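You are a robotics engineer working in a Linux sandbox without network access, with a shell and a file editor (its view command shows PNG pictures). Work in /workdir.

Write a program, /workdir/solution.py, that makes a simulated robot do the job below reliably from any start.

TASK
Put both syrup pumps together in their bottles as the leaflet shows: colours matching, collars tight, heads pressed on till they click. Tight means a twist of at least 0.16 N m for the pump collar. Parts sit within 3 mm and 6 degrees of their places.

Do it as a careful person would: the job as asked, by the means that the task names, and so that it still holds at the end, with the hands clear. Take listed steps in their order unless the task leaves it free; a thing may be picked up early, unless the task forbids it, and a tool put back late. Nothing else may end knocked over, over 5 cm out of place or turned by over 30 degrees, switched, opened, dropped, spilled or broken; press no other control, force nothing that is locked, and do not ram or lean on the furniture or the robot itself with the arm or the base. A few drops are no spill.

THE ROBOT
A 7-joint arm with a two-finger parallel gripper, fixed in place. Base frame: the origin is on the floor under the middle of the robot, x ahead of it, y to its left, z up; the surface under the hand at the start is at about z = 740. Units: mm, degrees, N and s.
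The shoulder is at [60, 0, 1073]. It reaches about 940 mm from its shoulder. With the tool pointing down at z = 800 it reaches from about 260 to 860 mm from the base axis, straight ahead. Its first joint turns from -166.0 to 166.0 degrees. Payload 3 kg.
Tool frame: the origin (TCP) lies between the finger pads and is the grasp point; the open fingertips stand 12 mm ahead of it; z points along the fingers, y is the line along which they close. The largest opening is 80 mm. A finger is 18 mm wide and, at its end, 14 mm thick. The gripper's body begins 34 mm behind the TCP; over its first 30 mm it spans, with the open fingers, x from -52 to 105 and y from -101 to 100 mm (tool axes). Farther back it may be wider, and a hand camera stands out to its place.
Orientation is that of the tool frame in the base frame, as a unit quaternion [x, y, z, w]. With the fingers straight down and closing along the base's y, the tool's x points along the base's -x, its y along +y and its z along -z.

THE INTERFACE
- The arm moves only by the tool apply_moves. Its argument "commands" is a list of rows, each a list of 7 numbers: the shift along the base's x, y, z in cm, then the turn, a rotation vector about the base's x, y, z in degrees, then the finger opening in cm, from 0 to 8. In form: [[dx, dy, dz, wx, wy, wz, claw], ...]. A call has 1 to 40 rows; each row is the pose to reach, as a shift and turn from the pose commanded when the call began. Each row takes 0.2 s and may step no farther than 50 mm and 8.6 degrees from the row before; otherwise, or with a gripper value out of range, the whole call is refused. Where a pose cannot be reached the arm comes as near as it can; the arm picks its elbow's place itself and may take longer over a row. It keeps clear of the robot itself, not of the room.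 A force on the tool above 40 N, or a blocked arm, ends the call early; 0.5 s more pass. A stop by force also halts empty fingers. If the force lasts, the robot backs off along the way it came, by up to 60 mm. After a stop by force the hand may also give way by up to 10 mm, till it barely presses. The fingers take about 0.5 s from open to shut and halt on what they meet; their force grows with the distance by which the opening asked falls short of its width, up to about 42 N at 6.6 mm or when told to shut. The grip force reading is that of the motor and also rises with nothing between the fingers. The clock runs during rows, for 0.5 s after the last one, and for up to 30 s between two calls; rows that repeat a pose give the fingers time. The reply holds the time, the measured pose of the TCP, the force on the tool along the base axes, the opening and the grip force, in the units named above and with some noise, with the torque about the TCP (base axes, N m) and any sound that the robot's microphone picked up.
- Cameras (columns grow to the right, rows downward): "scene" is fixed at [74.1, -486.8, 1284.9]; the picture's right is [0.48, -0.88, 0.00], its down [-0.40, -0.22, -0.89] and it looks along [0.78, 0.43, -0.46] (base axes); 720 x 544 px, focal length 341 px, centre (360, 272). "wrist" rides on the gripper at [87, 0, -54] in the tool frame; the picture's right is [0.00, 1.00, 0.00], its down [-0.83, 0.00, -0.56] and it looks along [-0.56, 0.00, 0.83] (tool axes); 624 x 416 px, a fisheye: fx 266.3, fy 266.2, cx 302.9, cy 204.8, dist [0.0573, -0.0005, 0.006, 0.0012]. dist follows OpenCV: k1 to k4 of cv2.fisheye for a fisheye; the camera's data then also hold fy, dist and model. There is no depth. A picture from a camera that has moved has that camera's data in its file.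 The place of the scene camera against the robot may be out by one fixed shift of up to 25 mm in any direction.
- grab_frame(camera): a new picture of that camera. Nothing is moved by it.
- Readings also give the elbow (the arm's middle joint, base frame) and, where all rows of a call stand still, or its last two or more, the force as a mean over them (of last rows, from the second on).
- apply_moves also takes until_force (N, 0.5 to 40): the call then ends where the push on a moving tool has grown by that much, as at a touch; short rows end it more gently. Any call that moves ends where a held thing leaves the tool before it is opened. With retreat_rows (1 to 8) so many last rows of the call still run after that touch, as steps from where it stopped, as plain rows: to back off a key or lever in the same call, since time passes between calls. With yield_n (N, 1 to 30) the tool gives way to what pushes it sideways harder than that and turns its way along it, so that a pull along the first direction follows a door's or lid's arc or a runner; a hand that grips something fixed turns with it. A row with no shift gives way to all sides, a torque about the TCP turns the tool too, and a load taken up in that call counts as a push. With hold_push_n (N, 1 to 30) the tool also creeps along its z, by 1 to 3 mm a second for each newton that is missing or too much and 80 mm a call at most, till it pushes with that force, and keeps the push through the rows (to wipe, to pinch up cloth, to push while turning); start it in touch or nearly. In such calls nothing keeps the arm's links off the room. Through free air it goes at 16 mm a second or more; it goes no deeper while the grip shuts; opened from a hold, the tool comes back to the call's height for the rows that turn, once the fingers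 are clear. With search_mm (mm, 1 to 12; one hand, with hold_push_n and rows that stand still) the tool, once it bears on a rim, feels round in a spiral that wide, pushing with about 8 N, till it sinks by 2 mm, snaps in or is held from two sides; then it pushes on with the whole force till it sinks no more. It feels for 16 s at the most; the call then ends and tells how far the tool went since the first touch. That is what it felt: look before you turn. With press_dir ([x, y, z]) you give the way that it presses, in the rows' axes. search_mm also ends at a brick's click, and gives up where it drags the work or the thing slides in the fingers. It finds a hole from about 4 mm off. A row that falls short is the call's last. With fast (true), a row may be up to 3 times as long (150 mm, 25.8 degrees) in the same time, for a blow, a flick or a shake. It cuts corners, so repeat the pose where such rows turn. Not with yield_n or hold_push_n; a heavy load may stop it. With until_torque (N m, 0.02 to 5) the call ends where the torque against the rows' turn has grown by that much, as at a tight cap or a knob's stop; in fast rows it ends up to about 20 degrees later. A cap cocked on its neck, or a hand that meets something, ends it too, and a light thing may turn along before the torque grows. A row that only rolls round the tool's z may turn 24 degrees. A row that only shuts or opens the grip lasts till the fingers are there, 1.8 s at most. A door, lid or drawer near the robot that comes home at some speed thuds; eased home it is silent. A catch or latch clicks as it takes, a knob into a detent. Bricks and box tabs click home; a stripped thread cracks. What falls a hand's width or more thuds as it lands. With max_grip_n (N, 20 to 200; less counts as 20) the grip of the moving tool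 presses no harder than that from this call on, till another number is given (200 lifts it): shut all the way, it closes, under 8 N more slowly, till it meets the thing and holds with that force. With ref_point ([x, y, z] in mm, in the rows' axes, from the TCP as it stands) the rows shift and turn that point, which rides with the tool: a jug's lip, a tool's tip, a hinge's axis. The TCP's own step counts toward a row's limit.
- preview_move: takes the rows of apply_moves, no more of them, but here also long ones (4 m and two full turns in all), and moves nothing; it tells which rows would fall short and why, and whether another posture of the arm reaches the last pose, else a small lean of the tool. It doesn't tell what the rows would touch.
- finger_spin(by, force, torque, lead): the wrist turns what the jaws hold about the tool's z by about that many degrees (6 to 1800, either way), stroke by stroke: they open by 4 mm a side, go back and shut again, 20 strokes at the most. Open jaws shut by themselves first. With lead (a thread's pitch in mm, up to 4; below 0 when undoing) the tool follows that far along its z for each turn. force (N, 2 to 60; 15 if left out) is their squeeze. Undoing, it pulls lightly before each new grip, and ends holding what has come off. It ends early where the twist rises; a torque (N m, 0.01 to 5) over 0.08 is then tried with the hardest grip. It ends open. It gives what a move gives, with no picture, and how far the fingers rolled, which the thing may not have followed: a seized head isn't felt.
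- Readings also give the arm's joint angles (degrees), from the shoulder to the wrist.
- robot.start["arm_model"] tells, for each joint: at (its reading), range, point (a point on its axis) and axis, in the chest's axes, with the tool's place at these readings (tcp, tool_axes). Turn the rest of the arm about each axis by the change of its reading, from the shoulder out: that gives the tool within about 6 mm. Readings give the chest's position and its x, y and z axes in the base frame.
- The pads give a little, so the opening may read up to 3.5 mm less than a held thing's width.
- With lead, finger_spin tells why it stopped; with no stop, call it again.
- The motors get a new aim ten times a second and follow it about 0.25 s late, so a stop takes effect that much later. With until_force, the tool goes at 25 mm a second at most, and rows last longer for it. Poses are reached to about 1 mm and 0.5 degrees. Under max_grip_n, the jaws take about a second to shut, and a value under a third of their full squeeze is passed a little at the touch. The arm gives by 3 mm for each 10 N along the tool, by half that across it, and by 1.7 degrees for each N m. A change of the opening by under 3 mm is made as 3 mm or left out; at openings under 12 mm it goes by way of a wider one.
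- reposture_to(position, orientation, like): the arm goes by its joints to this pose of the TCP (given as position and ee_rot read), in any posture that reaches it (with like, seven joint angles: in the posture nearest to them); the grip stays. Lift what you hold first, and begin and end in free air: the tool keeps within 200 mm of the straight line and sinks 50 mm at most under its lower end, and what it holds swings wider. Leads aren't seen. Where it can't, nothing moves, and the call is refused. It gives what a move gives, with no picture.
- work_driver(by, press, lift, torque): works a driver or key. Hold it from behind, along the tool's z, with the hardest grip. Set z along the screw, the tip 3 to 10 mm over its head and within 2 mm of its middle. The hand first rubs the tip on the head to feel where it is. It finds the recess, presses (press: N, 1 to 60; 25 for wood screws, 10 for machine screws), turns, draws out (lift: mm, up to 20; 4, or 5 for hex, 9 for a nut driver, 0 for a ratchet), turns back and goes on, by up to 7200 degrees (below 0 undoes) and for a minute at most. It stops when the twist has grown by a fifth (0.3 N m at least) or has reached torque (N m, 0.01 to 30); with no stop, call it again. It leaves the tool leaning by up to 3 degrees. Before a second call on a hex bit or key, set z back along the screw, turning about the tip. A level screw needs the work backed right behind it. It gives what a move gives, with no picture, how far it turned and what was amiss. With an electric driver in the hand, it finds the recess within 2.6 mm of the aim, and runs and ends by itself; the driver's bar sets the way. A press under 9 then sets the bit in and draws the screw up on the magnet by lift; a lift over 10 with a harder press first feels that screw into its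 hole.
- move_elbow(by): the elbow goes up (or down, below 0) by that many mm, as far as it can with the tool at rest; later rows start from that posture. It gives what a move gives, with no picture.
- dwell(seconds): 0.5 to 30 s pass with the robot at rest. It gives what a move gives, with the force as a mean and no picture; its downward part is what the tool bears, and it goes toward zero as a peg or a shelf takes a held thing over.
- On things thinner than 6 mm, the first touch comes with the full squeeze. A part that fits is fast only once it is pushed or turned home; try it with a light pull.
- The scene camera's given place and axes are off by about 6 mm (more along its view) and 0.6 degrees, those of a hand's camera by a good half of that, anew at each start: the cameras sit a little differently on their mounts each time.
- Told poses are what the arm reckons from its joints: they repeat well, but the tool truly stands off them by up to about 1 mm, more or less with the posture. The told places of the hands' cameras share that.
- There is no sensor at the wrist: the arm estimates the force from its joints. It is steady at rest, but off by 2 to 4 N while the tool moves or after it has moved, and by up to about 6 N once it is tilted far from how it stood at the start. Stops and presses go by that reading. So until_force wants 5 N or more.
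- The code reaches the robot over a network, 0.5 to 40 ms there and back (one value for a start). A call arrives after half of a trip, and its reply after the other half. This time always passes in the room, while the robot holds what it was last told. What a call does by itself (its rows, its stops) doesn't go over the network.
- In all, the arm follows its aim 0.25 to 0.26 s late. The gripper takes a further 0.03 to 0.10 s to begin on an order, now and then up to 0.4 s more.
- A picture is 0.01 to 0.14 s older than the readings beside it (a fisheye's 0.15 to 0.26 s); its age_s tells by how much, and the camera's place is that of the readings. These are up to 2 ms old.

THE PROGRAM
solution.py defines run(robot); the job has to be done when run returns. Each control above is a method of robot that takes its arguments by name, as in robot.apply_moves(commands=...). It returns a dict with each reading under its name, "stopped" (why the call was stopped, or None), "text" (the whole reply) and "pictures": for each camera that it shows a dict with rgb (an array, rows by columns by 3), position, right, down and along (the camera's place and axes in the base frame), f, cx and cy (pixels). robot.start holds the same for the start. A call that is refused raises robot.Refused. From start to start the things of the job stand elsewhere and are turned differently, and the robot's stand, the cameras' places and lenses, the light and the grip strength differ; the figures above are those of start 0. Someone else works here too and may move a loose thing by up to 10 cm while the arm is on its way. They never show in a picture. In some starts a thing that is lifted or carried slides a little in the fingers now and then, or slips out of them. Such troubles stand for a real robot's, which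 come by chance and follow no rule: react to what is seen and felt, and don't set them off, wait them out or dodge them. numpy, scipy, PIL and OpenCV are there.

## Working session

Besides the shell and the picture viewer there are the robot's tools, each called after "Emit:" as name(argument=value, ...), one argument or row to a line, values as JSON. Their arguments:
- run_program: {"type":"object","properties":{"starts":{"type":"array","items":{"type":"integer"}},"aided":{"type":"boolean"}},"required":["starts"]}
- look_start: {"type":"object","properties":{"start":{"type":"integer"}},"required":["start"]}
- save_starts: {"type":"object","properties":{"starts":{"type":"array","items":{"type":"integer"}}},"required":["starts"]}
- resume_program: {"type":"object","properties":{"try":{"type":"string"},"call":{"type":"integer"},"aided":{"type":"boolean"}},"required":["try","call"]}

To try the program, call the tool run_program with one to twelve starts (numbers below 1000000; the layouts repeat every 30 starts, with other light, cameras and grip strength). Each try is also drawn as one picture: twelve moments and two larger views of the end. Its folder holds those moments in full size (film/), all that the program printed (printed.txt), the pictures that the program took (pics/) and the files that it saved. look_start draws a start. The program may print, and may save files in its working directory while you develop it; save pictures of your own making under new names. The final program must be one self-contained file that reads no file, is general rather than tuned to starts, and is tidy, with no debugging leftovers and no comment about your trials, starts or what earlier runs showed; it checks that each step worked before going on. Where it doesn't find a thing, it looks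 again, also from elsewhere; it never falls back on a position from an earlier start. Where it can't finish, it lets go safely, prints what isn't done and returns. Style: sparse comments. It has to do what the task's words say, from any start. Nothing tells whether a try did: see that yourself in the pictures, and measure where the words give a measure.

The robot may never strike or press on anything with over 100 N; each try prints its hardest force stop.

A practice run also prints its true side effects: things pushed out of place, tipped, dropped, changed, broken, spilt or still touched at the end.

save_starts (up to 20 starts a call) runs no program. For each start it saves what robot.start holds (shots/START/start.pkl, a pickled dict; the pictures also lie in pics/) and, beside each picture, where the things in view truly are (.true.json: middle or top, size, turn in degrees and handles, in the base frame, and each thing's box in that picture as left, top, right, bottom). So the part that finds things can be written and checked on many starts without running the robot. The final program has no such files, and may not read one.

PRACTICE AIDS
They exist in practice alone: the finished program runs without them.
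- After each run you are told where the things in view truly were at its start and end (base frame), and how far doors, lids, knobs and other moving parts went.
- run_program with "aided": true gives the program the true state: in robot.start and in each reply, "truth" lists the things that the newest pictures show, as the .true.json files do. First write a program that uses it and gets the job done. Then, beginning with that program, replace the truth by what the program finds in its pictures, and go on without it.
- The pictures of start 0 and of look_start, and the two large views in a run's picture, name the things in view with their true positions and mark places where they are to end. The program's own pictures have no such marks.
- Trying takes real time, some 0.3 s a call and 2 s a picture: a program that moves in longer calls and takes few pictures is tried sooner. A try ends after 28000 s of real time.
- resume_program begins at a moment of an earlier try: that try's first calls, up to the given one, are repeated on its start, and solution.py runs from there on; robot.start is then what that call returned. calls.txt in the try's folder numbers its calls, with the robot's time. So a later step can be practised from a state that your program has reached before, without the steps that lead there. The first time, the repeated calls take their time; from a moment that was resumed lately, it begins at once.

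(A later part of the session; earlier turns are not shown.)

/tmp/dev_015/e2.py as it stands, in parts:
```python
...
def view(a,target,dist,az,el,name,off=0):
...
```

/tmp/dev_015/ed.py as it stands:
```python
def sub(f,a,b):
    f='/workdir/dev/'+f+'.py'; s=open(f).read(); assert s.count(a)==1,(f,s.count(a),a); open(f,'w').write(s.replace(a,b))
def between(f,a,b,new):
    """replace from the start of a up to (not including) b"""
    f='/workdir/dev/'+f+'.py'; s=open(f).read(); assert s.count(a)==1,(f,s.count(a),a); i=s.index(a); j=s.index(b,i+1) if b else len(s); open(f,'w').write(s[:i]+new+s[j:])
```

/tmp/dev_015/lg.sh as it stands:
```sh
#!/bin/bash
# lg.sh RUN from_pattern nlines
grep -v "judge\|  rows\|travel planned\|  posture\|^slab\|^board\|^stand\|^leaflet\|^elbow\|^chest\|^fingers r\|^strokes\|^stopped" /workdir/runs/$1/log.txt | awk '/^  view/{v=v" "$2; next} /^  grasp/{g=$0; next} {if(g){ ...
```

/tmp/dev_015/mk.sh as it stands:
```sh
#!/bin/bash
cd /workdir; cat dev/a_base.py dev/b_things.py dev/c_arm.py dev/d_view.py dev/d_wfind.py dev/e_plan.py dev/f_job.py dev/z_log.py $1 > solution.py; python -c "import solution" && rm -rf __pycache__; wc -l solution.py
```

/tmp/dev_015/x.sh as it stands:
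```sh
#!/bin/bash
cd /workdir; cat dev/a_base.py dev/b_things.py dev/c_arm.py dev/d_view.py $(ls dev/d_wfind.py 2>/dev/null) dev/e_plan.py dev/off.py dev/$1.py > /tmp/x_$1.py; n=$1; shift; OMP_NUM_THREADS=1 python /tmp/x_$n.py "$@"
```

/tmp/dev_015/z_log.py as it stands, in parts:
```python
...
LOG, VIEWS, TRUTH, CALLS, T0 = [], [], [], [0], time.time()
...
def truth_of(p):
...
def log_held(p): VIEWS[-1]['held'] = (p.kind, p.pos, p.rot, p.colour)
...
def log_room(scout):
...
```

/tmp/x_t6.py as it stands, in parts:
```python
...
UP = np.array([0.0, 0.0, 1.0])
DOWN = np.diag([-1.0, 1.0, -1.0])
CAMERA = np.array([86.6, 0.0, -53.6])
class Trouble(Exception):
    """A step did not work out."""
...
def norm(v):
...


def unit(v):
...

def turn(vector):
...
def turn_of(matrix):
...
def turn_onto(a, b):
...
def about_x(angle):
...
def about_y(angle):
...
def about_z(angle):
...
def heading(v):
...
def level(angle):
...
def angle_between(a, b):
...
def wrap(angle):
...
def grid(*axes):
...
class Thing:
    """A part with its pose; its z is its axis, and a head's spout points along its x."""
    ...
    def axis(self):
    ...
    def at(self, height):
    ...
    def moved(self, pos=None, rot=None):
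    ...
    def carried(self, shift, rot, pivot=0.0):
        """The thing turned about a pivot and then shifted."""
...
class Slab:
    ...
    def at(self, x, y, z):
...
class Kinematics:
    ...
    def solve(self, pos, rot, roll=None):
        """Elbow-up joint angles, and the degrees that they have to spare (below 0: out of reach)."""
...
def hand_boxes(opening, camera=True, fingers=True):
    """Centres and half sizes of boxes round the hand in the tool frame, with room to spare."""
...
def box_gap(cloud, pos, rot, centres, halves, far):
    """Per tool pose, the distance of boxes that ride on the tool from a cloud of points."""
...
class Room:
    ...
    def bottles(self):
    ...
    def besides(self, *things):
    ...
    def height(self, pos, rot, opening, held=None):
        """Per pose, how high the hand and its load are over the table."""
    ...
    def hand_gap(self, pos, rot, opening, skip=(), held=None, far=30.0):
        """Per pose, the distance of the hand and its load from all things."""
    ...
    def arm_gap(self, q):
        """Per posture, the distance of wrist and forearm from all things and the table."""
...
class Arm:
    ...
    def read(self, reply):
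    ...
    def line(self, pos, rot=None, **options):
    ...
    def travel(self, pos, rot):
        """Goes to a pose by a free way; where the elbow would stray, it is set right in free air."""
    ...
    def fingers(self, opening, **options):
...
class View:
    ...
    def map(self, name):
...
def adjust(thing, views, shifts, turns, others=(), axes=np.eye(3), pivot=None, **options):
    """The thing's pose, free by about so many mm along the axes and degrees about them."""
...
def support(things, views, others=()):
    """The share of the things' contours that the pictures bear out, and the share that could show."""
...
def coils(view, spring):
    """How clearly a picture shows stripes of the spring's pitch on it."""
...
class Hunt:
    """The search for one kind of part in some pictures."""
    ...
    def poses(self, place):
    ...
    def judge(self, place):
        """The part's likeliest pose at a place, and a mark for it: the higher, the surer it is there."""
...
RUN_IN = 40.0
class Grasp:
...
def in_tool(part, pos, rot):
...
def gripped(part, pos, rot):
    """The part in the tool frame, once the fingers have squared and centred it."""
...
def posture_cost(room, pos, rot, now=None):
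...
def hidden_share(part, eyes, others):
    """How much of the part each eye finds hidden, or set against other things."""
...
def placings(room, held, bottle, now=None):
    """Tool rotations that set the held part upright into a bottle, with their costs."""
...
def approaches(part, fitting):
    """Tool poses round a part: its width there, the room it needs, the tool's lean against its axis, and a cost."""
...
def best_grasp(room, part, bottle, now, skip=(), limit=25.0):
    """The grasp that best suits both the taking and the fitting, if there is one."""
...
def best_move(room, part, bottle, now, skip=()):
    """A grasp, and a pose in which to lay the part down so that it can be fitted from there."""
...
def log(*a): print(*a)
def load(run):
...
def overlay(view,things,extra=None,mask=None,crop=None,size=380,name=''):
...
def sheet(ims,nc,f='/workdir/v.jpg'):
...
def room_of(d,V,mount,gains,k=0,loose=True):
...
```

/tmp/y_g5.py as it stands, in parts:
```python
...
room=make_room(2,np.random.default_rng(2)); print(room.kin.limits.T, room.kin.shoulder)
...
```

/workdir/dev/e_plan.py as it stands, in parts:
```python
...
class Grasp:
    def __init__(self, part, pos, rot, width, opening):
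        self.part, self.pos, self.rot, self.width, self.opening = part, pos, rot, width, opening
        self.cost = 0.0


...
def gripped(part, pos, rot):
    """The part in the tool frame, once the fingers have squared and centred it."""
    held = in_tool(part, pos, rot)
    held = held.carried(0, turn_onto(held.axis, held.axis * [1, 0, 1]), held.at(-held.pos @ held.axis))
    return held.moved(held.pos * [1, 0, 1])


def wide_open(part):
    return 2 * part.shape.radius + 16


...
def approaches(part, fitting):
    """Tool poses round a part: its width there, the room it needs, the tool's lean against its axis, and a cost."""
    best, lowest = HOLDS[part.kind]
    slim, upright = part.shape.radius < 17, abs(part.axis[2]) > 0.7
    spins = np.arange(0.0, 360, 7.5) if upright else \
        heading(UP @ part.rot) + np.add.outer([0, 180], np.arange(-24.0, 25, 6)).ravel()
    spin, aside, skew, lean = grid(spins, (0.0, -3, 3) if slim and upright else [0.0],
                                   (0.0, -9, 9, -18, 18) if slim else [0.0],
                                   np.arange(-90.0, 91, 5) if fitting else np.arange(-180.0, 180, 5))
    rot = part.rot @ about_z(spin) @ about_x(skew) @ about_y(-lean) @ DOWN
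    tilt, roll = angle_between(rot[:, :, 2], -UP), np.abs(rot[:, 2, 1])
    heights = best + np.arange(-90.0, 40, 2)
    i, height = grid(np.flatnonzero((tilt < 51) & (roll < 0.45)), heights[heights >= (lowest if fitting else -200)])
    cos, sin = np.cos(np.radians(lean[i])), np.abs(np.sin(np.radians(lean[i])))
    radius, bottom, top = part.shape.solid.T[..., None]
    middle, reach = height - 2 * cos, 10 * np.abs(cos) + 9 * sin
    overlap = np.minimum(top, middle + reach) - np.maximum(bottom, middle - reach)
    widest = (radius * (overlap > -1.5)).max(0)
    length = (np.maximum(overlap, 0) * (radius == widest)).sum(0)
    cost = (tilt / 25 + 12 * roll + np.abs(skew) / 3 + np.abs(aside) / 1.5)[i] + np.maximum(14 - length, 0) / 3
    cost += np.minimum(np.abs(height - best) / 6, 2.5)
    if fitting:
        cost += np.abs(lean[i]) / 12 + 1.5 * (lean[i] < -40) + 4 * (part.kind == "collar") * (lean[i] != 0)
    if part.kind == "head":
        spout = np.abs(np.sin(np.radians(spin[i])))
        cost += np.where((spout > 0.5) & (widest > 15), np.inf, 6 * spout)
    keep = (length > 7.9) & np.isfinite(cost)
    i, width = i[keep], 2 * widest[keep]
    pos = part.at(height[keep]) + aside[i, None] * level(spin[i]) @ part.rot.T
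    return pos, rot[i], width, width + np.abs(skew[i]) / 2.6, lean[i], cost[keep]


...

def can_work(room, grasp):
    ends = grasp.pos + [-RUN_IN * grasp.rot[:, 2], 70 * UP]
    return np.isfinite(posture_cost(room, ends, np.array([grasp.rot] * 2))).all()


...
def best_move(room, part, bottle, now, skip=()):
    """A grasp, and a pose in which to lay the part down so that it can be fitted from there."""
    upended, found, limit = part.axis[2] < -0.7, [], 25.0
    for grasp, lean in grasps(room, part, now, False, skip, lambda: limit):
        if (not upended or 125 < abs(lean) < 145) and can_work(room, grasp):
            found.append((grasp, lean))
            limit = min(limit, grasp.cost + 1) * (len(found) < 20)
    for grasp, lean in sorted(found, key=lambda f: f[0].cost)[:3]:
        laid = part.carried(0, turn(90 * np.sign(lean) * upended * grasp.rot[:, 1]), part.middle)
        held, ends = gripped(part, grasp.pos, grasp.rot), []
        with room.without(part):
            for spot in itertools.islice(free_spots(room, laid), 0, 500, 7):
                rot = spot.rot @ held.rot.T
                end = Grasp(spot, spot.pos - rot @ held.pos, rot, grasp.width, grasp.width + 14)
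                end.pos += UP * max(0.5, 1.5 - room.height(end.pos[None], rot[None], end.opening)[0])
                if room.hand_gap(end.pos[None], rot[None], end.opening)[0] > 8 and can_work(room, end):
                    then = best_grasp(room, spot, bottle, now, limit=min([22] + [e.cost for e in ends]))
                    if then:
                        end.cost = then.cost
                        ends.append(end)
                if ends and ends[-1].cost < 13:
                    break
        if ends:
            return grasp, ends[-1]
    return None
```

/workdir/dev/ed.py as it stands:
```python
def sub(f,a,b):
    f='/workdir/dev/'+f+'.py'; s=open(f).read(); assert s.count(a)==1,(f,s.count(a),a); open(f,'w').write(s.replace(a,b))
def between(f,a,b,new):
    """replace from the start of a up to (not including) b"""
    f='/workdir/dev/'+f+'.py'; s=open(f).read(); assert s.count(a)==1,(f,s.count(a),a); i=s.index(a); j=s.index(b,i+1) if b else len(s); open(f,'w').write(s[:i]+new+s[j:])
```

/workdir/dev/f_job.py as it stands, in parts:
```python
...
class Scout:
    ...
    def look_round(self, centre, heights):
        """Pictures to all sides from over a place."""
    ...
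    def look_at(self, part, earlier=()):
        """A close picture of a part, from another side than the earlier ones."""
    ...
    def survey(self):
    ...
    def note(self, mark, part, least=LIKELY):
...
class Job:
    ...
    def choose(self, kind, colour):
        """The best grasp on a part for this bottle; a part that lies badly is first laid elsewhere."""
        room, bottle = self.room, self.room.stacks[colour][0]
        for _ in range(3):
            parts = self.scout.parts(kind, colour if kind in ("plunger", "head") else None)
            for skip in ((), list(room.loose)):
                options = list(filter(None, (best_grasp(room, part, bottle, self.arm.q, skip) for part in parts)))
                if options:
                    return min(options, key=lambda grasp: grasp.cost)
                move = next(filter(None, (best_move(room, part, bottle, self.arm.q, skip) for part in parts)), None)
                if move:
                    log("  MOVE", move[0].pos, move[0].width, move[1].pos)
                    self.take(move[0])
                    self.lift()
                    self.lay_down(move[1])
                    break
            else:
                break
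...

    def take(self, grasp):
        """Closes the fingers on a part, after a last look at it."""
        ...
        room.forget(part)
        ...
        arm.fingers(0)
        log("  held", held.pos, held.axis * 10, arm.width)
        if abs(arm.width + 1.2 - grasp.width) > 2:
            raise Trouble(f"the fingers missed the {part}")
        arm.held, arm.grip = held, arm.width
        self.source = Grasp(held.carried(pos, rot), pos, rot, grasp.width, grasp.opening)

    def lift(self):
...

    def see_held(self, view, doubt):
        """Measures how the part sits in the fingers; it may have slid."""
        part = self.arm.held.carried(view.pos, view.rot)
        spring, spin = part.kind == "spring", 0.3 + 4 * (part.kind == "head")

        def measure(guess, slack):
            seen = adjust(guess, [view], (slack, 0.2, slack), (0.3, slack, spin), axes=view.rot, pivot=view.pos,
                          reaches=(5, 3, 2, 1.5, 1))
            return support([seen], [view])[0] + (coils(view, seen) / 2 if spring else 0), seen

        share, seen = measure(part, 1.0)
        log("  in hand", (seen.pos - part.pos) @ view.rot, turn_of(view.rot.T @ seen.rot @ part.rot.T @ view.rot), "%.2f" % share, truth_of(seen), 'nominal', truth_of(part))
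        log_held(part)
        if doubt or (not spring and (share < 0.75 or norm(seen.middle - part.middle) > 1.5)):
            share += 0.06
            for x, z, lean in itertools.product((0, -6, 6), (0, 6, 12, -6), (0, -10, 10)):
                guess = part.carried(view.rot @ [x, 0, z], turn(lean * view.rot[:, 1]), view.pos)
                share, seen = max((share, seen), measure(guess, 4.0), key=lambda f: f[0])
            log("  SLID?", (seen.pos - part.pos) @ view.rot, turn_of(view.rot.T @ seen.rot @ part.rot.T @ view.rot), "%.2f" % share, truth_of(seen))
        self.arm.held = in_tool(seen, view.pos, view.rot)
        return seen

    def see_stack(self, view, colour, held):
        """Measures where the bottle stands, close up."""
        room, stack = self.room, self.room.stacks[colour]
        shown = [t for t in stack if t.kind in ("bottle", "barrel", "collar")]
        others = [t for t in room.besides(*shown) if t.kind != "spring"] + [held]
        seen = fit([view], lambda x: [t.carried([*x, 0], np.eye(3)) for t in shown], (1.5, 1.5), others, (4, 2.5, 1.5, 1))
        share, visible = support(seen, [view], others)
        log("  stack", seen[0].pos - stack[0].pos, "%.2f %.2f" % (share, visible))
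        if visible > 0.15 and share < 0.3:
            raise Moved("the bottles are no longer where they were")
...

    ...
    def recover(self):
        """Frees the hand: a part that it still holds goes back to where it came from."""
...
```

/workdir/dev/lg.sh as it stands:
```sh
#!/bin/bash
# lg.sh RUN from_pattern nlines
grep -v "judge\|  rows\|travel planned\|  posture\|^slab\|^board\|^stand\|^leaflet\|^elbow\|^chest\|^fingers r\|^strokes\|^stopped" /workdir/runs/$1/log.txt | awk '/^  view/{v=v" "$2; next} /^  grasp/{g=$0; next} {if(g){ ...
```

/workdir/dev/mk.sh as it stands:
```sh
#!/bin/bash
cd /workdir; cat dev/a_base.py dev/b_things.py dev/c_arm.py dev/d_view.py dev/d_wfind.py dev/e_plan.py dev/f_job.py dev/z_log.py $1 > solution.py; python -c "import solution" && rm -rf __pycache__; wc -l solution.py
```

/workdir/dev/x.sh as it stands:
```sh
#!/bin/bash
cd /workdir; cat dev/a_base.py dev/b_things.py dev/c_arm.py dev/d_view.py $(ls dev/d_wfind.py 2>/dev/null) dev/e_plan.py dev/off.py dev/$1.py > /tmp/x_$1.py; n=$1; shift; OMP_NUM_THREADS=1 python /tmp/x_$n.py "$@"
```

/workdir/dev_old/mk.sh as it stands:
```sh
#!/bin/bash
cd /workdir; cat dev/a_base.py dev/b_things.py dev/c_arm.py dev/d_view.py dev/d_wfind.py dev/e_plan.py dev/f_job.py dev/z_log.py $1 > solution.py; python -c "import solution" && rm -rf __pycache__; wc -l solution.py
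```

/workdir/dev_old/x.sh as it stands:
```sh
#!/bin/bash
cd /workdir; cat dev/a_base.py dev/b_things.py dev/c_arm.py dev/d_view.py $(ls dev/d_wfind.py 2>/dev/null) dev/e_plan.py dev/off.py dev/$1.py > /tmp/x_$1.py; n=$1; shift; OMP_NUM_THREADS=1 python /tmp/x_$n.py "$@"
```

View /workdir/v.jpg

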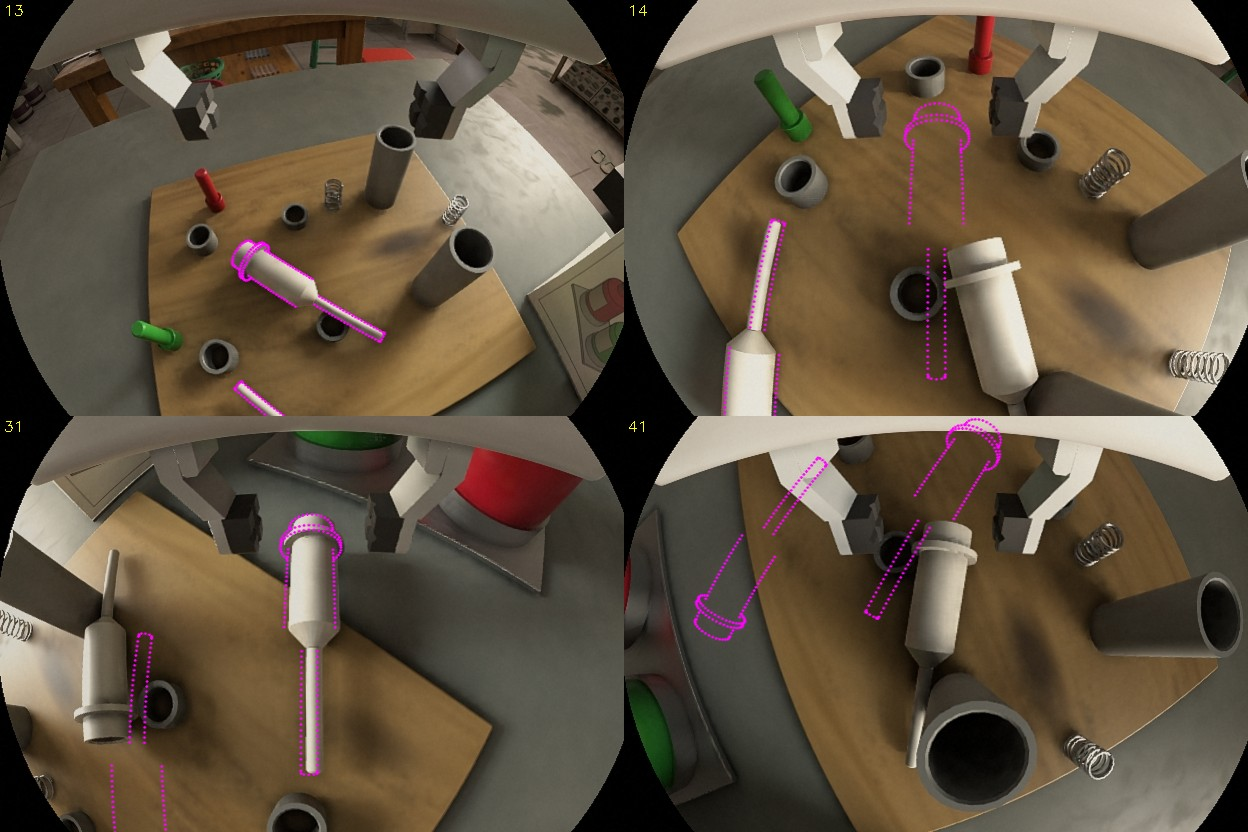

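```bash
cd /workdir; dev/lg.sh 016_start7 '.' 400 150 | grep -B6 -A6 "SEARCH" | grep -v "^found" | head -34; echo ======; dev/lg.sh 016_start6 '.' 400 150 | grep -B9 -A3 "TROUBLE" | grep -v "^found"| head -30
```

```text
 before grasp [0.1 -0.2 -0.2] [0. -0. 0.1] 0.91 1.00 err [-0.8 -0.8 0.2] tilt 85 yaw -63.0 <v 14>
 held [-15.1 -0. -0.] [-9.4 -0. -3.4] 22.4
 in hand [0.3 0. -0.8] [-0. -0.3 0.] 0.71 err [-0.3 -0.3 1.] tilt 0 yaw -79.0 nominal err [-0.8 -0.5 1.] tilt 0 yaw -79.0 <v 15>
 SLID? [-3.3 0. 2.9] [0. 7.5 -0.2] 0.78 err [1.2 0.6 3.5] tilt 0 yaw -79.0
 stack [-1.1 -0.7 0.] 0.69 0.27
 lowered to 976.2 [0.2 -1.2 1.] 22.4
 SEARCH 896.2 [1. 1.4 896.3] None
 follow [-0.6 -0.2 0.] [-0.4 -0.2 0.] 0.72 <v 16 17 18>
 inspect barrel [0.5 0.5 -0.] [0. 0.1 -0.] 0.84 err [-0.7 -0.8 -0.] tilt 0 yaw -72.0
## barrel green 149.3 call 61
 grasp barrel cost 12.8 lean 70.0 h -15.6 open 36.6 [516.4 -414. 762.7] [1.2 4.7 -8.8] [6.1 6.6 4.3]
 before grasp [-0.3 0.4 -0.2] [-0. 0. -0.4] 0.86 1.00 err [-0.3 0.1 -0.4] tilt 96 yaw -39.0 <v 19>
 held [-17.2 0. -0.7] [-9.4 0. -3.4] 22.4
--
 grasp collar cost 1.7 lean 0.0 h 35.0 open 61.0 [670. 379.3 779.] [0. 0. -10.] [8.7 -5. 0.]
 before grasp [0.4 -0.2 -0.1] [0.1 -0. 0.] 0.90 1.00 err [0.2 -0.8 0.4] tilt 0 yaw 90.0 <v 44>
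 held [-0.2 -0. 35.3] [0. -0. -10.] 41.2
 in hand [-0.1 0.1 -0.7] [-0. 0.2 -0.] 0.85 err [-0.5 -0.8 0.5] tilt 0 yaw 33.0 nominal err [-0.4 -1. -0.2] tilt 0 yaw 33.0 <v 45>
 stack [0.7 0.8 0.] 0.62 0.60
 lowered to 865.9 [-0.7 -0.2 1.7] 41.2
 SEARCH 860.4 [-0.8 -0.6 860.4] stopped in row 5: it sank and bears again, or is held from two sides; the commanded pose is now the measured one
 spin None [543.1 100.4 892.4] 63.4 373.8
 spin the twist at the wrist rose to the torque asked for [542.9 100.9 889.5] 63.4 410.5
 follow [0.2 -0.2 0.] [-0.1 -0.3 0.] 0.62 <v 46 47 48>
 inspect collar [-0.2 0.1 -0.1] [0.1 -0. 0.] 0.89 err [-0.3 -0.3 -0.6] tilt 0 yaw 37.0
## collar green 422.9 call 179
 grasp collar cost 1.7 lean 0.0 h 35.0 open 61.0 [670. 379.3 779.] [0. 0. -10.] [-8.7 5. 0.]
======
 grasp barrel cost 19.9 lean 55.0 h 19.1 open 48.5 [444.5 -171.7 757.6] [2.5 4.8 -8.4] [4.1 7.4 5.4]
 before grasp [0. 1.2 0.1] [0. -0. 0.4] 0.86 1.00 err [0.2 1. -1.] tilt 88 yaw 143.0 <v 25>
 held [14.9 -0. 12.4] [-8.2 0. -5.7] 22.1
 in hand [1. -0. 2.] [0. -0.8 -0.] 0.18 err [10.6 -2.3 0.8] tilt 9 yaw 49.0 nominal err [9.6 -3.6 2.8] tilt 9 yaw 49.0 <v 26>
 SLID? [-8.2 0.2 7.6] [-0.2 -11.7 0.2] 0.29 err [21.8 12.9 6.1] tilt 9 yaw 49.0
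 stack [0.4 0.3 0.] 0.56 0.15
 lowered to 892.8 [-1. 0.8 0.] 22.1
 follow [0.1 -0.1 0.] [0.2 -0.1 0.] 0.72 <v 27 28 29>
 inspect barrel [-0.4 -0.2 3.4] [0. 0. 0.] 0.33 err [16.1 -122.4 3.4] tilt 0 yaw 150.0
TROUBLE the barrel is not on its bottle
## barrel green 247.4 call 90
 grasp barrel cost 13.8 lean 60.0 h -18.6 open 41.6 [661.7 -108.8 768.9] [-3.5 2.6 -9.] [-5.7 7.1 4.2]
--
 held [-0.1 -0. 42.2] [-0. 0. -10.] 10.1
 in hand [-1.9 -0.3 0.4] [0.2 -1.4 0.] 0.89 err [0.2 -0. -0.5] tilt 0 yaw -81.0 nominal err [0.4 1.3 -0.1] tilt 0 yaw -81.0 <v 55>
 stack [0.5 0.2 0.] 0.65 0.59
 lowered to 867.8 [0.2 -0.1 1.2] 10.1
 follow [0.5 0.1 0.] [0.3 0. 0.] 0.64 <v 56 57 58>
 inspect green plunger [0.5 0.3 -1.] [-0.6 -0.4 0.] 0.70 err [-0.2 -0.6 -1.2] tilt 0 yaw -80.0
## collar red 477.5 call 199
 grasp collar cost 3.3 lean 0.0 h 35.0 open 61.0 [720.6 430.2 779.] [0. 0. -10.] [9.7 -2.6 0.]
 before grasp [-0. -0.5 -0.] [0. 0. 0.] 0.05 1.00 err [36.5 -40.5 0.5] tilt 0 yaw 90.0 <v 59>
TROUBLE the collar is no longer where it was
## collar red 482.9 call 201
mount [42.2 9.3 -49.5 -3.3 1.9 -1.] (np.float32(0.70467836), np.float64(0.6278735632182404)) <v 60 61 62 63 64 65 66 67 68 69>
```

```bash
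cd /workdir; cat > dev/t6.py <<'E'
ims=[]
for r,i in (('016_start6',25),('016_start6',26),('016_start7',15),('016_start7',45)):
    d,V,mount,gains=load('runs/'+r); room=room_of(d,V,mount,gains)
    h=d['views'][i].get('held'); ims.append(overlay(V[i],[Thing(*h)] if h else [],name=r+' %d'%i))
sheet(ims,2)
E
dev/x.sh t6; dev/lg.sh 016_start6 '## barrel red' 14 150
```

```text
## barrel red 1.2 call 1
mount [42.2 9.3 -49.5 -3.3 1.9 -1.] (np.float32(0.7240863), np.float64(0.9999999999992453)) <v 0 1 2 3 4 5 6 7 8 9>
found red head [590.1 429.8 756.] [0. 0. 10.] 1.53 err [0.1 0. 0.] tilt 0 yaw 90.0 <v 10 11 12 13>
found green head [590.7 329.9 756.] [0. 0. 10.] 1.49 err [0.7 0.5 0.] tilt 0 yaw 90.0
found collar [720.6 330. 760.5] [0. 0. 10.] 1.72 err [0.6 -0. 0.5] tilt 0 yaw 90.0
found collar [720.6 430.2 760.5] [0. 0. 10.] 1.71 err [0.6 0.2 0.5] tilt 0 yaw 90.0
found barrel [492.2 -126.2 752.9] [-7.2 -6.9 0.5] 1.67 err [0.2 -0.2 -1.1] tilt 88 yaw 143.0 <v 14 15>
found barrel [541.8 -330.2 759.7] [-10. 1. 0.] 1.76 err [0.8 -0.2 -1.3] tilt 90 yaw -96.0 <v 16 17>
found red plunger [916.4 -173.7 764.8] [0. 0. 10.] 1.79 err [0.4 -0.7 -0.2] tilt 0 yaw -84.0 <v 18 19>
found green plunger [784.4 -267.2 773.8] [0. 0. 10.] 1.69 err [0.4 -0.2 -0.2] tilt 0 yaw -73.0
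found spring [643.6 -158.2 764.] [0. 0. 10.] 2.04 err [0.6 -0.2 0.] tilt 0 yaw -15.0
found spring [713.4 -272.9 764.] [0. 0. 10.] 2.03 err [0.4 0.1 0.] tilt 0 yaw -163.0
 grasp barrel cost 11.6 lean 60.0 h -21.0 open 41.6 [515.9 -328.1 764.3] [5. 0.4 -8.6] [8.6 -1.4 4.9]
 before grasp [0.6 0.2 -0.1] [0. 0.1 0.2] 0.90 1.00 err [1.4 -0. -1.4] tilt 90 yaw -96.0 <v 20>
```

View /workdir/v.jpg

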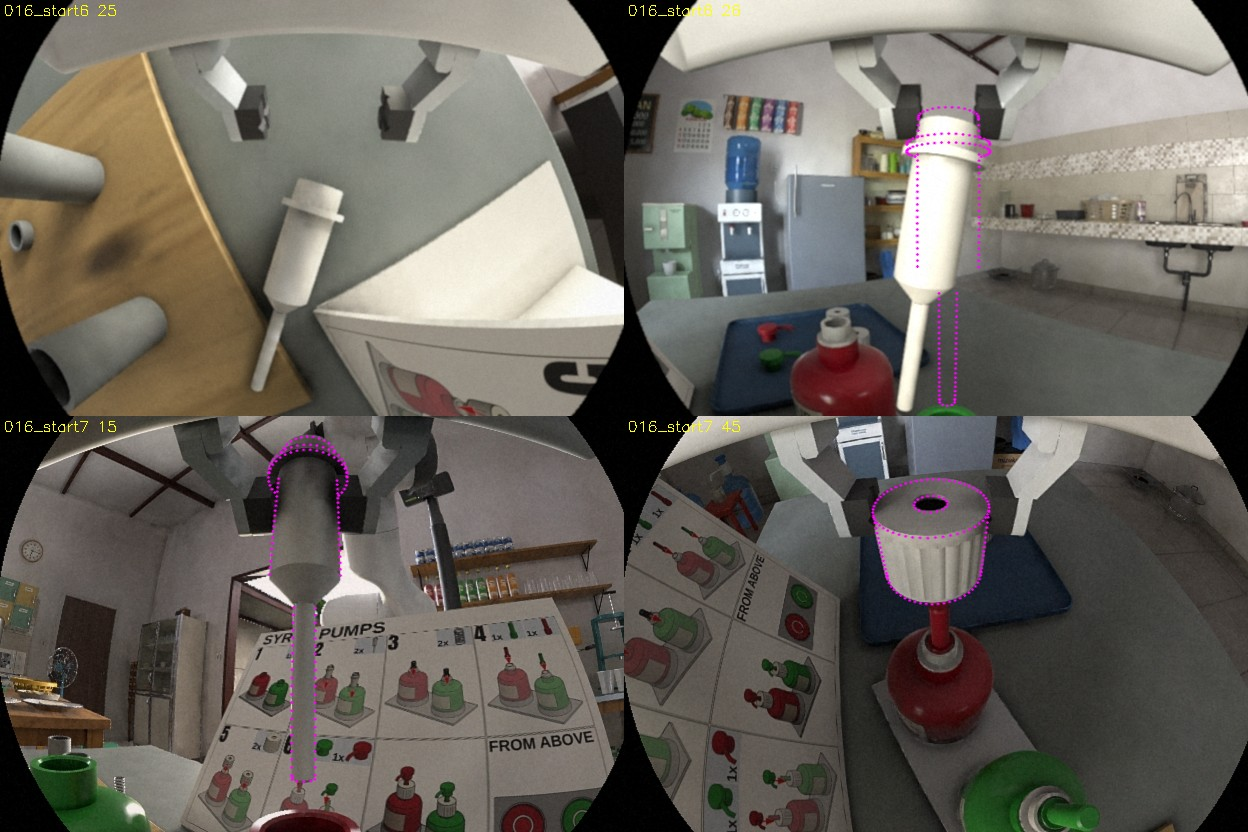

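```bash
cd /workdir/dev; python - <<'E'
from ed import *
between('f_job','    def see_held(','    def see_stack(','''    def see_held(self, view, doubt):
        """Measures how the part sits in the fingers; it may have slid."""
        part = self.arm.held.carried(view.pos, view.rot)
        spring, spin = part.kind == "spring", 0.3 + 4 * (part.kind == "head")
        across = unit(np.cross(view.rot[:, 1], part.axis))
        axes = np.column_stack([across, np.cross(part.axis, across), part.axis])

        def measure(guess, slack):
            seen = adjust(guess, [view], (slack, slack / 5, slack), (slack / 2, slack, spin), axes=axes, pivot=view.pos,
                          reaches=(5, 3, 2, 1.5, 1))
            share = support([seen], [view])[0] + (coils(view, seen) / 2 if spring else 0)
            return share - angle_between(seen.axis, part.axis) / 100, seen

        share, seen = measure(part, 1.0)
        log("  in hand", (seen.pos - part.pos) @ view.rot, turn_of(seen.rot @ part.rot.T) @ axes, "%.2f" % share, truth_of(seen), 'nominal', truth_of(part))
        log_held(part)
        if doubt or (not spring and (share < 0.75 or norm(seen.middle - part.middle) > 1.5)):
            share += 0.05
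            for roll in (0, -7, 7, -14, 14):
                for x, z, lean in itertools.product((0, -6, 6), (0, 6, 12, -6), (0, -10, 10)):
                    guess = part.carried(view.rot @ [x, 0, z], turn(axes @ [roll, lean, 0]), view.pos)
                    share, seen = max((share, seen), measure(guess, 4.0), key=lambda f: f[0])
                if share > 0.6:
                    break
            log("  SLID?", (seen.pos - part.pos) @ view.rot, turn_of(seen.rot @ part.rot.T) @ axes, "%.2f" % share, truth_of(seen))
            if share < 0.4 and not spring:
                raise Trouble(f"it does not show how the {part} sits in the fingers")
        self.arm.held = in_tool(seen, view.pos, view.rot)
        return seen

''')
sub('f_job','if abs(arm.width + 1.2 - grasp.width) > 2:','if not grasp.width - 2 < arm.width + 1.2 < grasp.span + 2:')
sub('f_job','Grasp(held.carried(pos, rot), pos, rot, grasp.width, grasp.opening)','Grasp(held.carried(pos, rot), pos, rot, grasp.opening)')
sub('f_job','log("  MOVE", move[0].pos, move[0].width, move[1].pos)','log("  MOVE", move[0].part, move[0].part.axis * 10, move[0].pos, move[0].width, move[0].span, move[1].pos)')
sub('e_plan','''    def __init__(self, part, pos, rot, width, opening):
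        self.part, self.pos, self.rot, self.width, self.opening = part, pos, rot, width, opening
        self.cost = 0.0
''','''    """A tool pose at a part; the part spans more than its width until the fingers have squared it."""

    def __init__(self, part, pos, rot, opening, width=None, span=None):
        self.part, self.pos, self.rot, self.opening, self.width, self.span = part, pos, rot, opening, width, span
        self.cost = 0.0
''')
between('e_plan','    held = held.carried(0, turn_onto','def wide_open','''    square = held.axis * ([0, 1, 0] if abs(held.axis[1]) > 0.85 else [1, 0, 1])
    held = held.carried(0, turn_onto(held.axis, square), held.at(-held.pos @ held.axis))
    return held.moved(held.pos - held.middle * [0, 1, 0])


''')
sub('e_plan','''    spin, aside, skew, lean = grid(spins, (0.0, -3, 3) if slim and upright else [0.0],
                                   (0.0, -9, 9, -18, 18) if slim else [0.0],
                                   np.arange(-90.0, 91, 5) if fitting else np.arange(-180.0, 180, 5))
''','''    most = 18 * slim + (0 if fitting or upright else 27 if slim else 18)
    spin, aside, skew, lean = grid(spins, (0.0, -3, 3) if slim and upright else [0.0], np.arange(-most, most + 1, 9.0),
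                                   np.arange(-90.0, 91, 5) if fitting else np.arange(-180.0, 180, 5))
''')
sub('e_plan','''np.maximum(14 - length, 0) / 3
''','''np.maximum(14 - length, 0) / 3
    cost += np.maximum(14 - length, 0) * np.abs(skew[i]) / 20
''')
between('e_plan','    return pos, rot[i], width, width + np.abs','def can_work','''    return pos, rot[i], width, skew[i], lean[i], cost[keep]


def end_approaches(part):
    """The same for taking a short part that lies by its two ends."""
    side, skew, tilt = grid((-90, 90), np.arange(-24.0, 25, 8), np.arange(-50.0, 51, 5))
    rot, each = about_z(heading(part.axis) + side + skew) @ about_y(tilt) @ DOWN, np.ones(len(side))
    return np.outer(each, part.middle), rot, each * part.shape.high, skew, 0 * each, 7 + np.abs([skew / 3, tilt / 25]).sum(0)


def grasps(room, part, now, fitting, skip, enough):
    """The grasps that are free of all things, the likely best first, as long as their cost is below enough()."""
    options = [approaches(part, fitting)]
    if not fitting and abs(part.axis[2]) < 0.7 and part.kind != "barrel":
        options.append(end_approaches(part))
    pos, rot, width, skew, lean, cost = map(np.concatenate, zip(*options))
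    span = width / np.cos(np.radians(skew)) + 20 * np.abs(np.tan(np.radians(skew)))
    skip = [part, *skip]
    cloud, skin = room.points(skip), part.skin()
    near = KDTree(cloud)
    touching = (near.query(skin)[0] < 2.5).sum()
    for batch in np.array_split(np.argsort(cost), len(cost) // 250 + 1):
        if not len(batch) or cost[batch[0]] >= enough():
            return
        for size in np.unique(span[batch]):
            i = batch[span[batch] == size]
            rise = np.maximum(0, 1.2 - room.height(pos[i], rot[i], size + 8))
            pos[i] += rise[:, None] * unit(UP - rot[i, 2, 1:2] * rot[i, :, 1])
            cost[i] += np.where(rise > 10.5, np.inf, rise / 4)
            for points, boxes in ((cloud, hand_boxes(size + 8)), (skin, hand_boxes(0, fingers=False))):
                i = i[cost[i] < enough()]
                if len(i):
                    cost[i[box_gap(points, pos[i], rot[i], *boxes, 1.0) < 0.5]] = np.inf
        batch = batch[cost[batch] < enough()]
        if not len(batch):
            continue
        cost[batch] += posture_cost(room, pos[batch], rot[batch], now)
        cost[batch] += 3 * hidden_share(part, pos[batch] + rot[batch] @ (CAMERA - RUN_IN * UP), room.besides(*skip))
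        for i, spare in itertools.product(batch[np.argsort(cost[batch])], (9, 6.5, 4)):
            grasp = Grasp(part, pos[i], rot[i], span[i] + 2 * spare, width[i], span[i])
            grasp.cost = cost[i] + (9 - spare) / 2
            if grasp.cost >= enough() or grasp.opening > 80:
                continue
            way = pos[i] + np.vstack([np.outer([0, -13, -26, -RUN_IN], rot[i, :, 2]), np.outer([20, 45, 70], UP)])
            rots, boxes = np.tile(rot[i], (len(way), 1, 1)), hand_boxes(grasp.opening)
            gap = box_gap(cloud, way, rots, *boxes, 8.0).min()
            grasp.cost += (8 - gap) ** 2 / 10
            if gap < 0.5 or grasp.cost >= enough() or room.height(way[:1], rots[:1], grasp.opening)[0] < 0.5:
                continue
            squared = gripped(part, pos[i], rot[i]).carried(pos[i], rot[i])
            grasp.cost += 6 * ((near.query(squared.skin(), distance_upper_bound=3)[0] < 2.5).sum() > touching + 4)
            if grasp.cost < enough() and box_gap(skin, way[:2], rots[:2], *boxes, 1.0).min() > 0.5:
                yield grasp, lean[i]


''')
sub('e_plan','Grasp(spot, spot.pos - rot @ held.pos, rot, grasp.width, grasp.width + 14)','Grasp(spot, spot.pos - rot @ held.pos, rot, min(80, grasp.width + 14))')
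sub('e_plan','upended, found, limit = part.axis[2] < -0.7, [], 25.0','upended, found, limit = part.axis[2] < -0.7, [], 35.0')
E
cd ..; cat > dev/t6.py <<'E'
d,V,mount,gains=load('runs/016_start1'); room=room_of(d,V,mount,gains,loose=False)
a=unit(np.array([-6.6,-7.5,-.7])); rot=turn_onto(UP,a); p=Thing('plunger',np.array([867.9,209.3,747.2])-24.75*a,rot,'red'); room.loose=[p]
q=np.array([20,20,0,100,0,60,0.]); t0=time.time()
print(best_grasp(room,p,room.bottles[0],q)); m=best_move(room,p,room.bottles[0],q); print(time.time()-t0)
if m: print(m[0].pos,m[0].rot[:,2]*10,m[0].rot[:,1]*10,m[0].width,m[0].span,m[0].opening,m[0].cost,m[1].pos)
E
dev/x.sh t6 | tail -3; cat dev/g7.py; cat dev/y.sh
```

```text
None
8.499979019165039
# random scatter test of the planner: y.sh g7 seed count
rng=np.random.default_rng(int(sys.argv[1])); q=np.array([0,20,0,100,0,60,0.]); stat={}
def scatter(room,rng):
    room.loose=[]
    for k,x in (('barrel',80),('spring',-5),('plunger',-90)):
        for y,col in ((-50,'red'),(50,'green')):
            while True:
                c=room.board.at(x,y,0.)+level(rng.uniform(0,360))*rng.uniform(25,115)
                ly=k=='barrel' or rng.random()<0.25
                p=Thing(k,[0,0,0],about_z(rng.uniform(0,360))@about_y({'barrel':85,'spring':90,'plunger':93}[k]) if ly else None,col if k=='plunger' else None); p=p.moved(c-p.middle)
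                sk=p.skin(); p=p.moved(p.pos+UP*(room.floor(sk)-sk[:,2]).max())
                if not ly and np.ptp(room.floor(sk))>0: continue
                if KDTree(np.vstack([x.skin()[:,:2] for x in room.things]+[leaflet_skin(room.leaflet)[:,:2]])).query(p.skin()[:,:2])[0].min()>4 and all(norm((p.middle-h.pos)[:2])>20 for h in room.holders): break
            room.loose.append(p)
for it in range(int(sys.argv[2])):
    n=rng.choice([i for i in range(30) if i!=19]); room=make_room(n,rng); scatter(room,rng); o='%2d'%n
    for kind,colour in list(itertools.product(PLACES,('red','green')))[:6]:
        t=time.time(); parts=[p for p in room.loose if p.kind==kind and p.colour in(None,colour)]; b=room.stacks[colour][0]
        G=[(best_grasp(room,p,b,q),p) for p in parts]; G=[x for x in G if x[0]]
        if G:
            gr,p=min(G,key=lambda x:x[0].cost); o+=' %s%2d/%3d'%(kind[0],gr.cost,gr.lean); r='ok'
        else:
            M=[(best_move(room,p,b,q),p) for p in parts]; M=[x for x in M if x[0]]
            if M: (gr,e),p=M[0]; o+=' MOVE%d,%d'%(gr.cost,e.cost); r='move'
            else:
                p=parts[0]; r='fail'; o+=' FAIL'+kind[0]+str(((p.middle-room.board.centre)@about_z(room.board.yaw))[:2].round())+'r%d'%norm(p.middle[:2])+'LS'[int(p.axis[2]>.7)]
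                pickle.dump((room,p,b),open('/tmp/fail_%s_%d_%s.pkl'%(sys.argv[1],it,kind),'wb'))
        stat[kind,r]=stat.get((kind,r),0)+1
        room.loose.remove(p); room.stacks[colour].append(Thing(kind,[*b.pos[:2],PLACES[kind][0]],b.rot))
        if time.time()-t>8: o+='(%ds)'%(time.time()-t)
    if 'FAIL' in o or 'MOVE' in o or 's)' in o: print(it,o,flush=True)
print(stat)
#!/bin/bash
cd /workdir; (cat dev/a_base.py dev/b_things.py dev/c_arm.py dev/d_view.py dev/d_wfind.py dev/e_plan.py dev/off.py; sed '/^if sys.argv\[1:\]:/,$d' dev/g3.py; cat dev/$1.py) > /tmp/y_$1.py; n=$1; shift; OMP_NUM_THREADS=1 python /tmp/y_$n.py "$@"
```

```bash
cd /workdir; cat >> dev/t6.py <<'E'
yaws=np.arange(0,360,15.); tilts=np.arange(-55,56,10.)
print('tilt',tilts)
for y in yaws:
    rot=about_z(y+0*tilts)@about_y(tilts)@DOWN; pos=np.tile(p.middle,(len(tilts),1)); pos+=UP*np.maximum(0,1.2-room.height(pos,rot,35))[:,None]
    g=room.hand_gap(pos,rot,35,skip=[p]); qq,sp=room.kin.solve(pos,rot); ag=room.arm_gap(qq)
    print('%3d'%y,' '.join('%s%s%s'%('H' if a<.5 else '.','R' if b<3 else '.','A' if c<8 else '.') for a,b,c in zip(g,sp,ag)), 'skew %d'%wrap(2*(y-heading(p.axis)))/2 if 0 else int(wrap(2*(y-heading(p.axis)))/2))
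E
sed -i 's/^print(best_grasp(room,p.*$/m=None/' dev/t6.py; dev/x.sh t6
```

```text
tilt [-55. -45. -35. -25. -15.  -5.   5.  15.  25.  35.  45.  55.]
  0 H.A H.A H.A H.A H.A HRA HRA HRA .RA .R. .R. .R. -48
 15 H.A H.A H.A H.A H.A HRA HRA HRA .RA .RA .RA .RA -33
 30 H.A H.A H.A H.A H.A HRA HRA HRA .R. .R. .R. .R. -18
 45 H.. H.. H.A H.A H.A .RA .RA .RA .R. .R. .R. .R. -3
 60 H.. H.. H.. H.A HRA HRA HRA .RA .R. .R. .R. .R. 11
 75 H.. H.. H.A HRA HRA HRA HRA HRA HR. HR. HR. .R. 26
 90 HRA HRA HRA HRA HRA HRA HRA HRA HRA HR. HR. HR. 41
105 .RA HRA HRA HRA HRA HRA HRA HRA HRA HRA HRA HRA 56
120 .R. .RA .RA .RA HRA HRA HRA HRA HRA HRA HRA HRA 71
135 .R. .R. .R. .RA .RA .RA HRA HRA HRA H.A H.A H.A 86
150 .R. .R. .R. .RA .RA .RA .RA HRA H.A H.A H.A H.A -78
165 .R. .RA .R. .RA .RA .RA HRA H.A H.A H.A H.A H.A -63
180 .R. .R. .R. .RA .RA .RA .RA H.A H.A H.A H.A H.A -48
195 .RA .RA .RA .RA .RA .RA .RA H.A H.A H.A H.A H.A -33
210 .R. .R. .R. .R. .RA .RA .RA H.A HRA HRA HRA H.A -18
225 .R. .R. .R. .R. .RA .RA .RA HRA HRA H.A H.A H.A -3
240 .R. .R. .R. .R. .RA HRA HRA HRA H.A H.A H.A H.A 11
255 .R. .R. HR. HR. HRA HRA HRA HRA HRA H.A H.A H.A 26
270 HR. HR. HR. HRA HRA HRA HRA HRA HRA HRA HRA HRA 41
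285 HRA HRA HRA HRA HRA HRA HRA HRA HRA HRA HRA HRA 56
300 HRA HRA HRA HRA HRA HRA HRA HRA .RA .RA .RA .RA 71
315 H.A H.A H.A HRA HRA HRA .RA .RA .RA .R. .RA .R. 86
330 H.A H.A H.A H.A HRA HRA HRA HRA .RA .RA .R. .R. -78
345 H.A H.A H.A H.A H.A HRA HRA HRA .RA .R. .R. .RA -63
```

```bash
cd /workdir; cat > dev/inject.py <<'E'

RNG = np.random.default_rng(int(time.time()))
WANT = {}
_rows = Arm.rows
def rows(self, poses, pressing=False, **options):
    h = self.held
    if h is not None and WANT.get(h.kind, 0) > 0 and len(poses) > 7 and not options and norm((poses[-1][0] - self.pos)[:2]) > 120:
        WANT[h.kind] -= 1; k = int(RNG.integers(3, len(poses) - 3)); p0, r0 = self.aim
        cm = [[*map(float, (p - p0) / 10), *map(float, turn_of(r @ r0.T)), min(8, self.width / 10 + 1.2)] for p, r in poses[:k + 2]]
        for c in cm[:k]: c[6] = 0.0
        self.robot.apply_moves(commands=cm); log('INJECT', h.kind, poses[k][0])
        return self.read(self.robot.apply_moves(commands=[[0.0] * 7] * 2))
    return _rows(self, poses, pressing, **options)
Arm.rows = rows
E
cat dev/inject.py > /tmp/m5.py; cat >> /tmp/m5.py <<'E'
def _run(robot):
    job = Job(robot); arm, room, scout = job.arm, job.room, job.scout
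    arm.line([*arm.pos[:2], max(arm.pos[2], 1130)]); scout.survey()
    for rnd in range(3):
        for part in [t for t in room.loose if t.kind in ('collar', 'head') and t.axis[2] > 0.95]:
            try:
                bottle = room.stacks[part.colour or 'red'][0]; g = best_grasp(room, part, bottle, arm.q)
                if g is None: continue
                job.take(g); job.lift(); WANT[part.kind] = 1
                rots, costs = placings(room, arm.held, bottle, arm.q); rot = rots[costs.argmin()]
                goal = bottle.pos if rnd == 0 else room.tray.centre + 80 * level(RNG.uniform(0, 360)) + 150 * unit(room.tray.centre - arm.pos * [1, 1, 0])
                arm.travel(np.array([*goal[:2], 945]) - rot @ arm.held.pos, rot)
                arm.fingers(60); arm.fingers(0)
            except Dropped:
                job.recover(); arm.fingers(60)
                vs = scout.look_round(room.last_seen[part.kind, part.colour], [910] * 4); ids = list(range(len(VIEWS) - len(vs), len(VIEWS)))
                T = {tuple(t['centre']): t for i in ids for t in VIEWS[i]['truth'] if part.kind in t['name'] and (part.colour or '') in t['name']}
                T = [t for t in T.values() if all(norm(np.array(t['centre']) - o.middle) > 25 for o in room.loose)]
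                if not T: log('SAMPLE none', part, ids); continue
                t = T[0]; c = np.array(t['centre']); ghost = Thing(part.kind, c - 14 * UP, None, part.colour); room.loose.append(ghost)
                v2 = scout.look_at(ghost); v2 += scout.look_at(ghost, v2); room.loose.remove(ghost)
                log('SAMPLE', part, ids[0], len(vs) + len(v2), c, t['tilt'], t['yaw'], t['size'], 'from', room.last_seen[part.kind, part.colour]); log_room(scout)
                n = len(room.loose)
                if t['tilt'] < 5: scout.note(*Hunt(room, vs + v2, part.kind, part.colour).judge(c))
                if len(room.loose) == n: room.loose.append(ghost.moved(rot=about_x(20.0)))
            except Trouble as e:
                log('TROUBLE', e); job.recover()
E
dev/mk.sh /tmp/m5.py
```

```text
1869 solution.py
```

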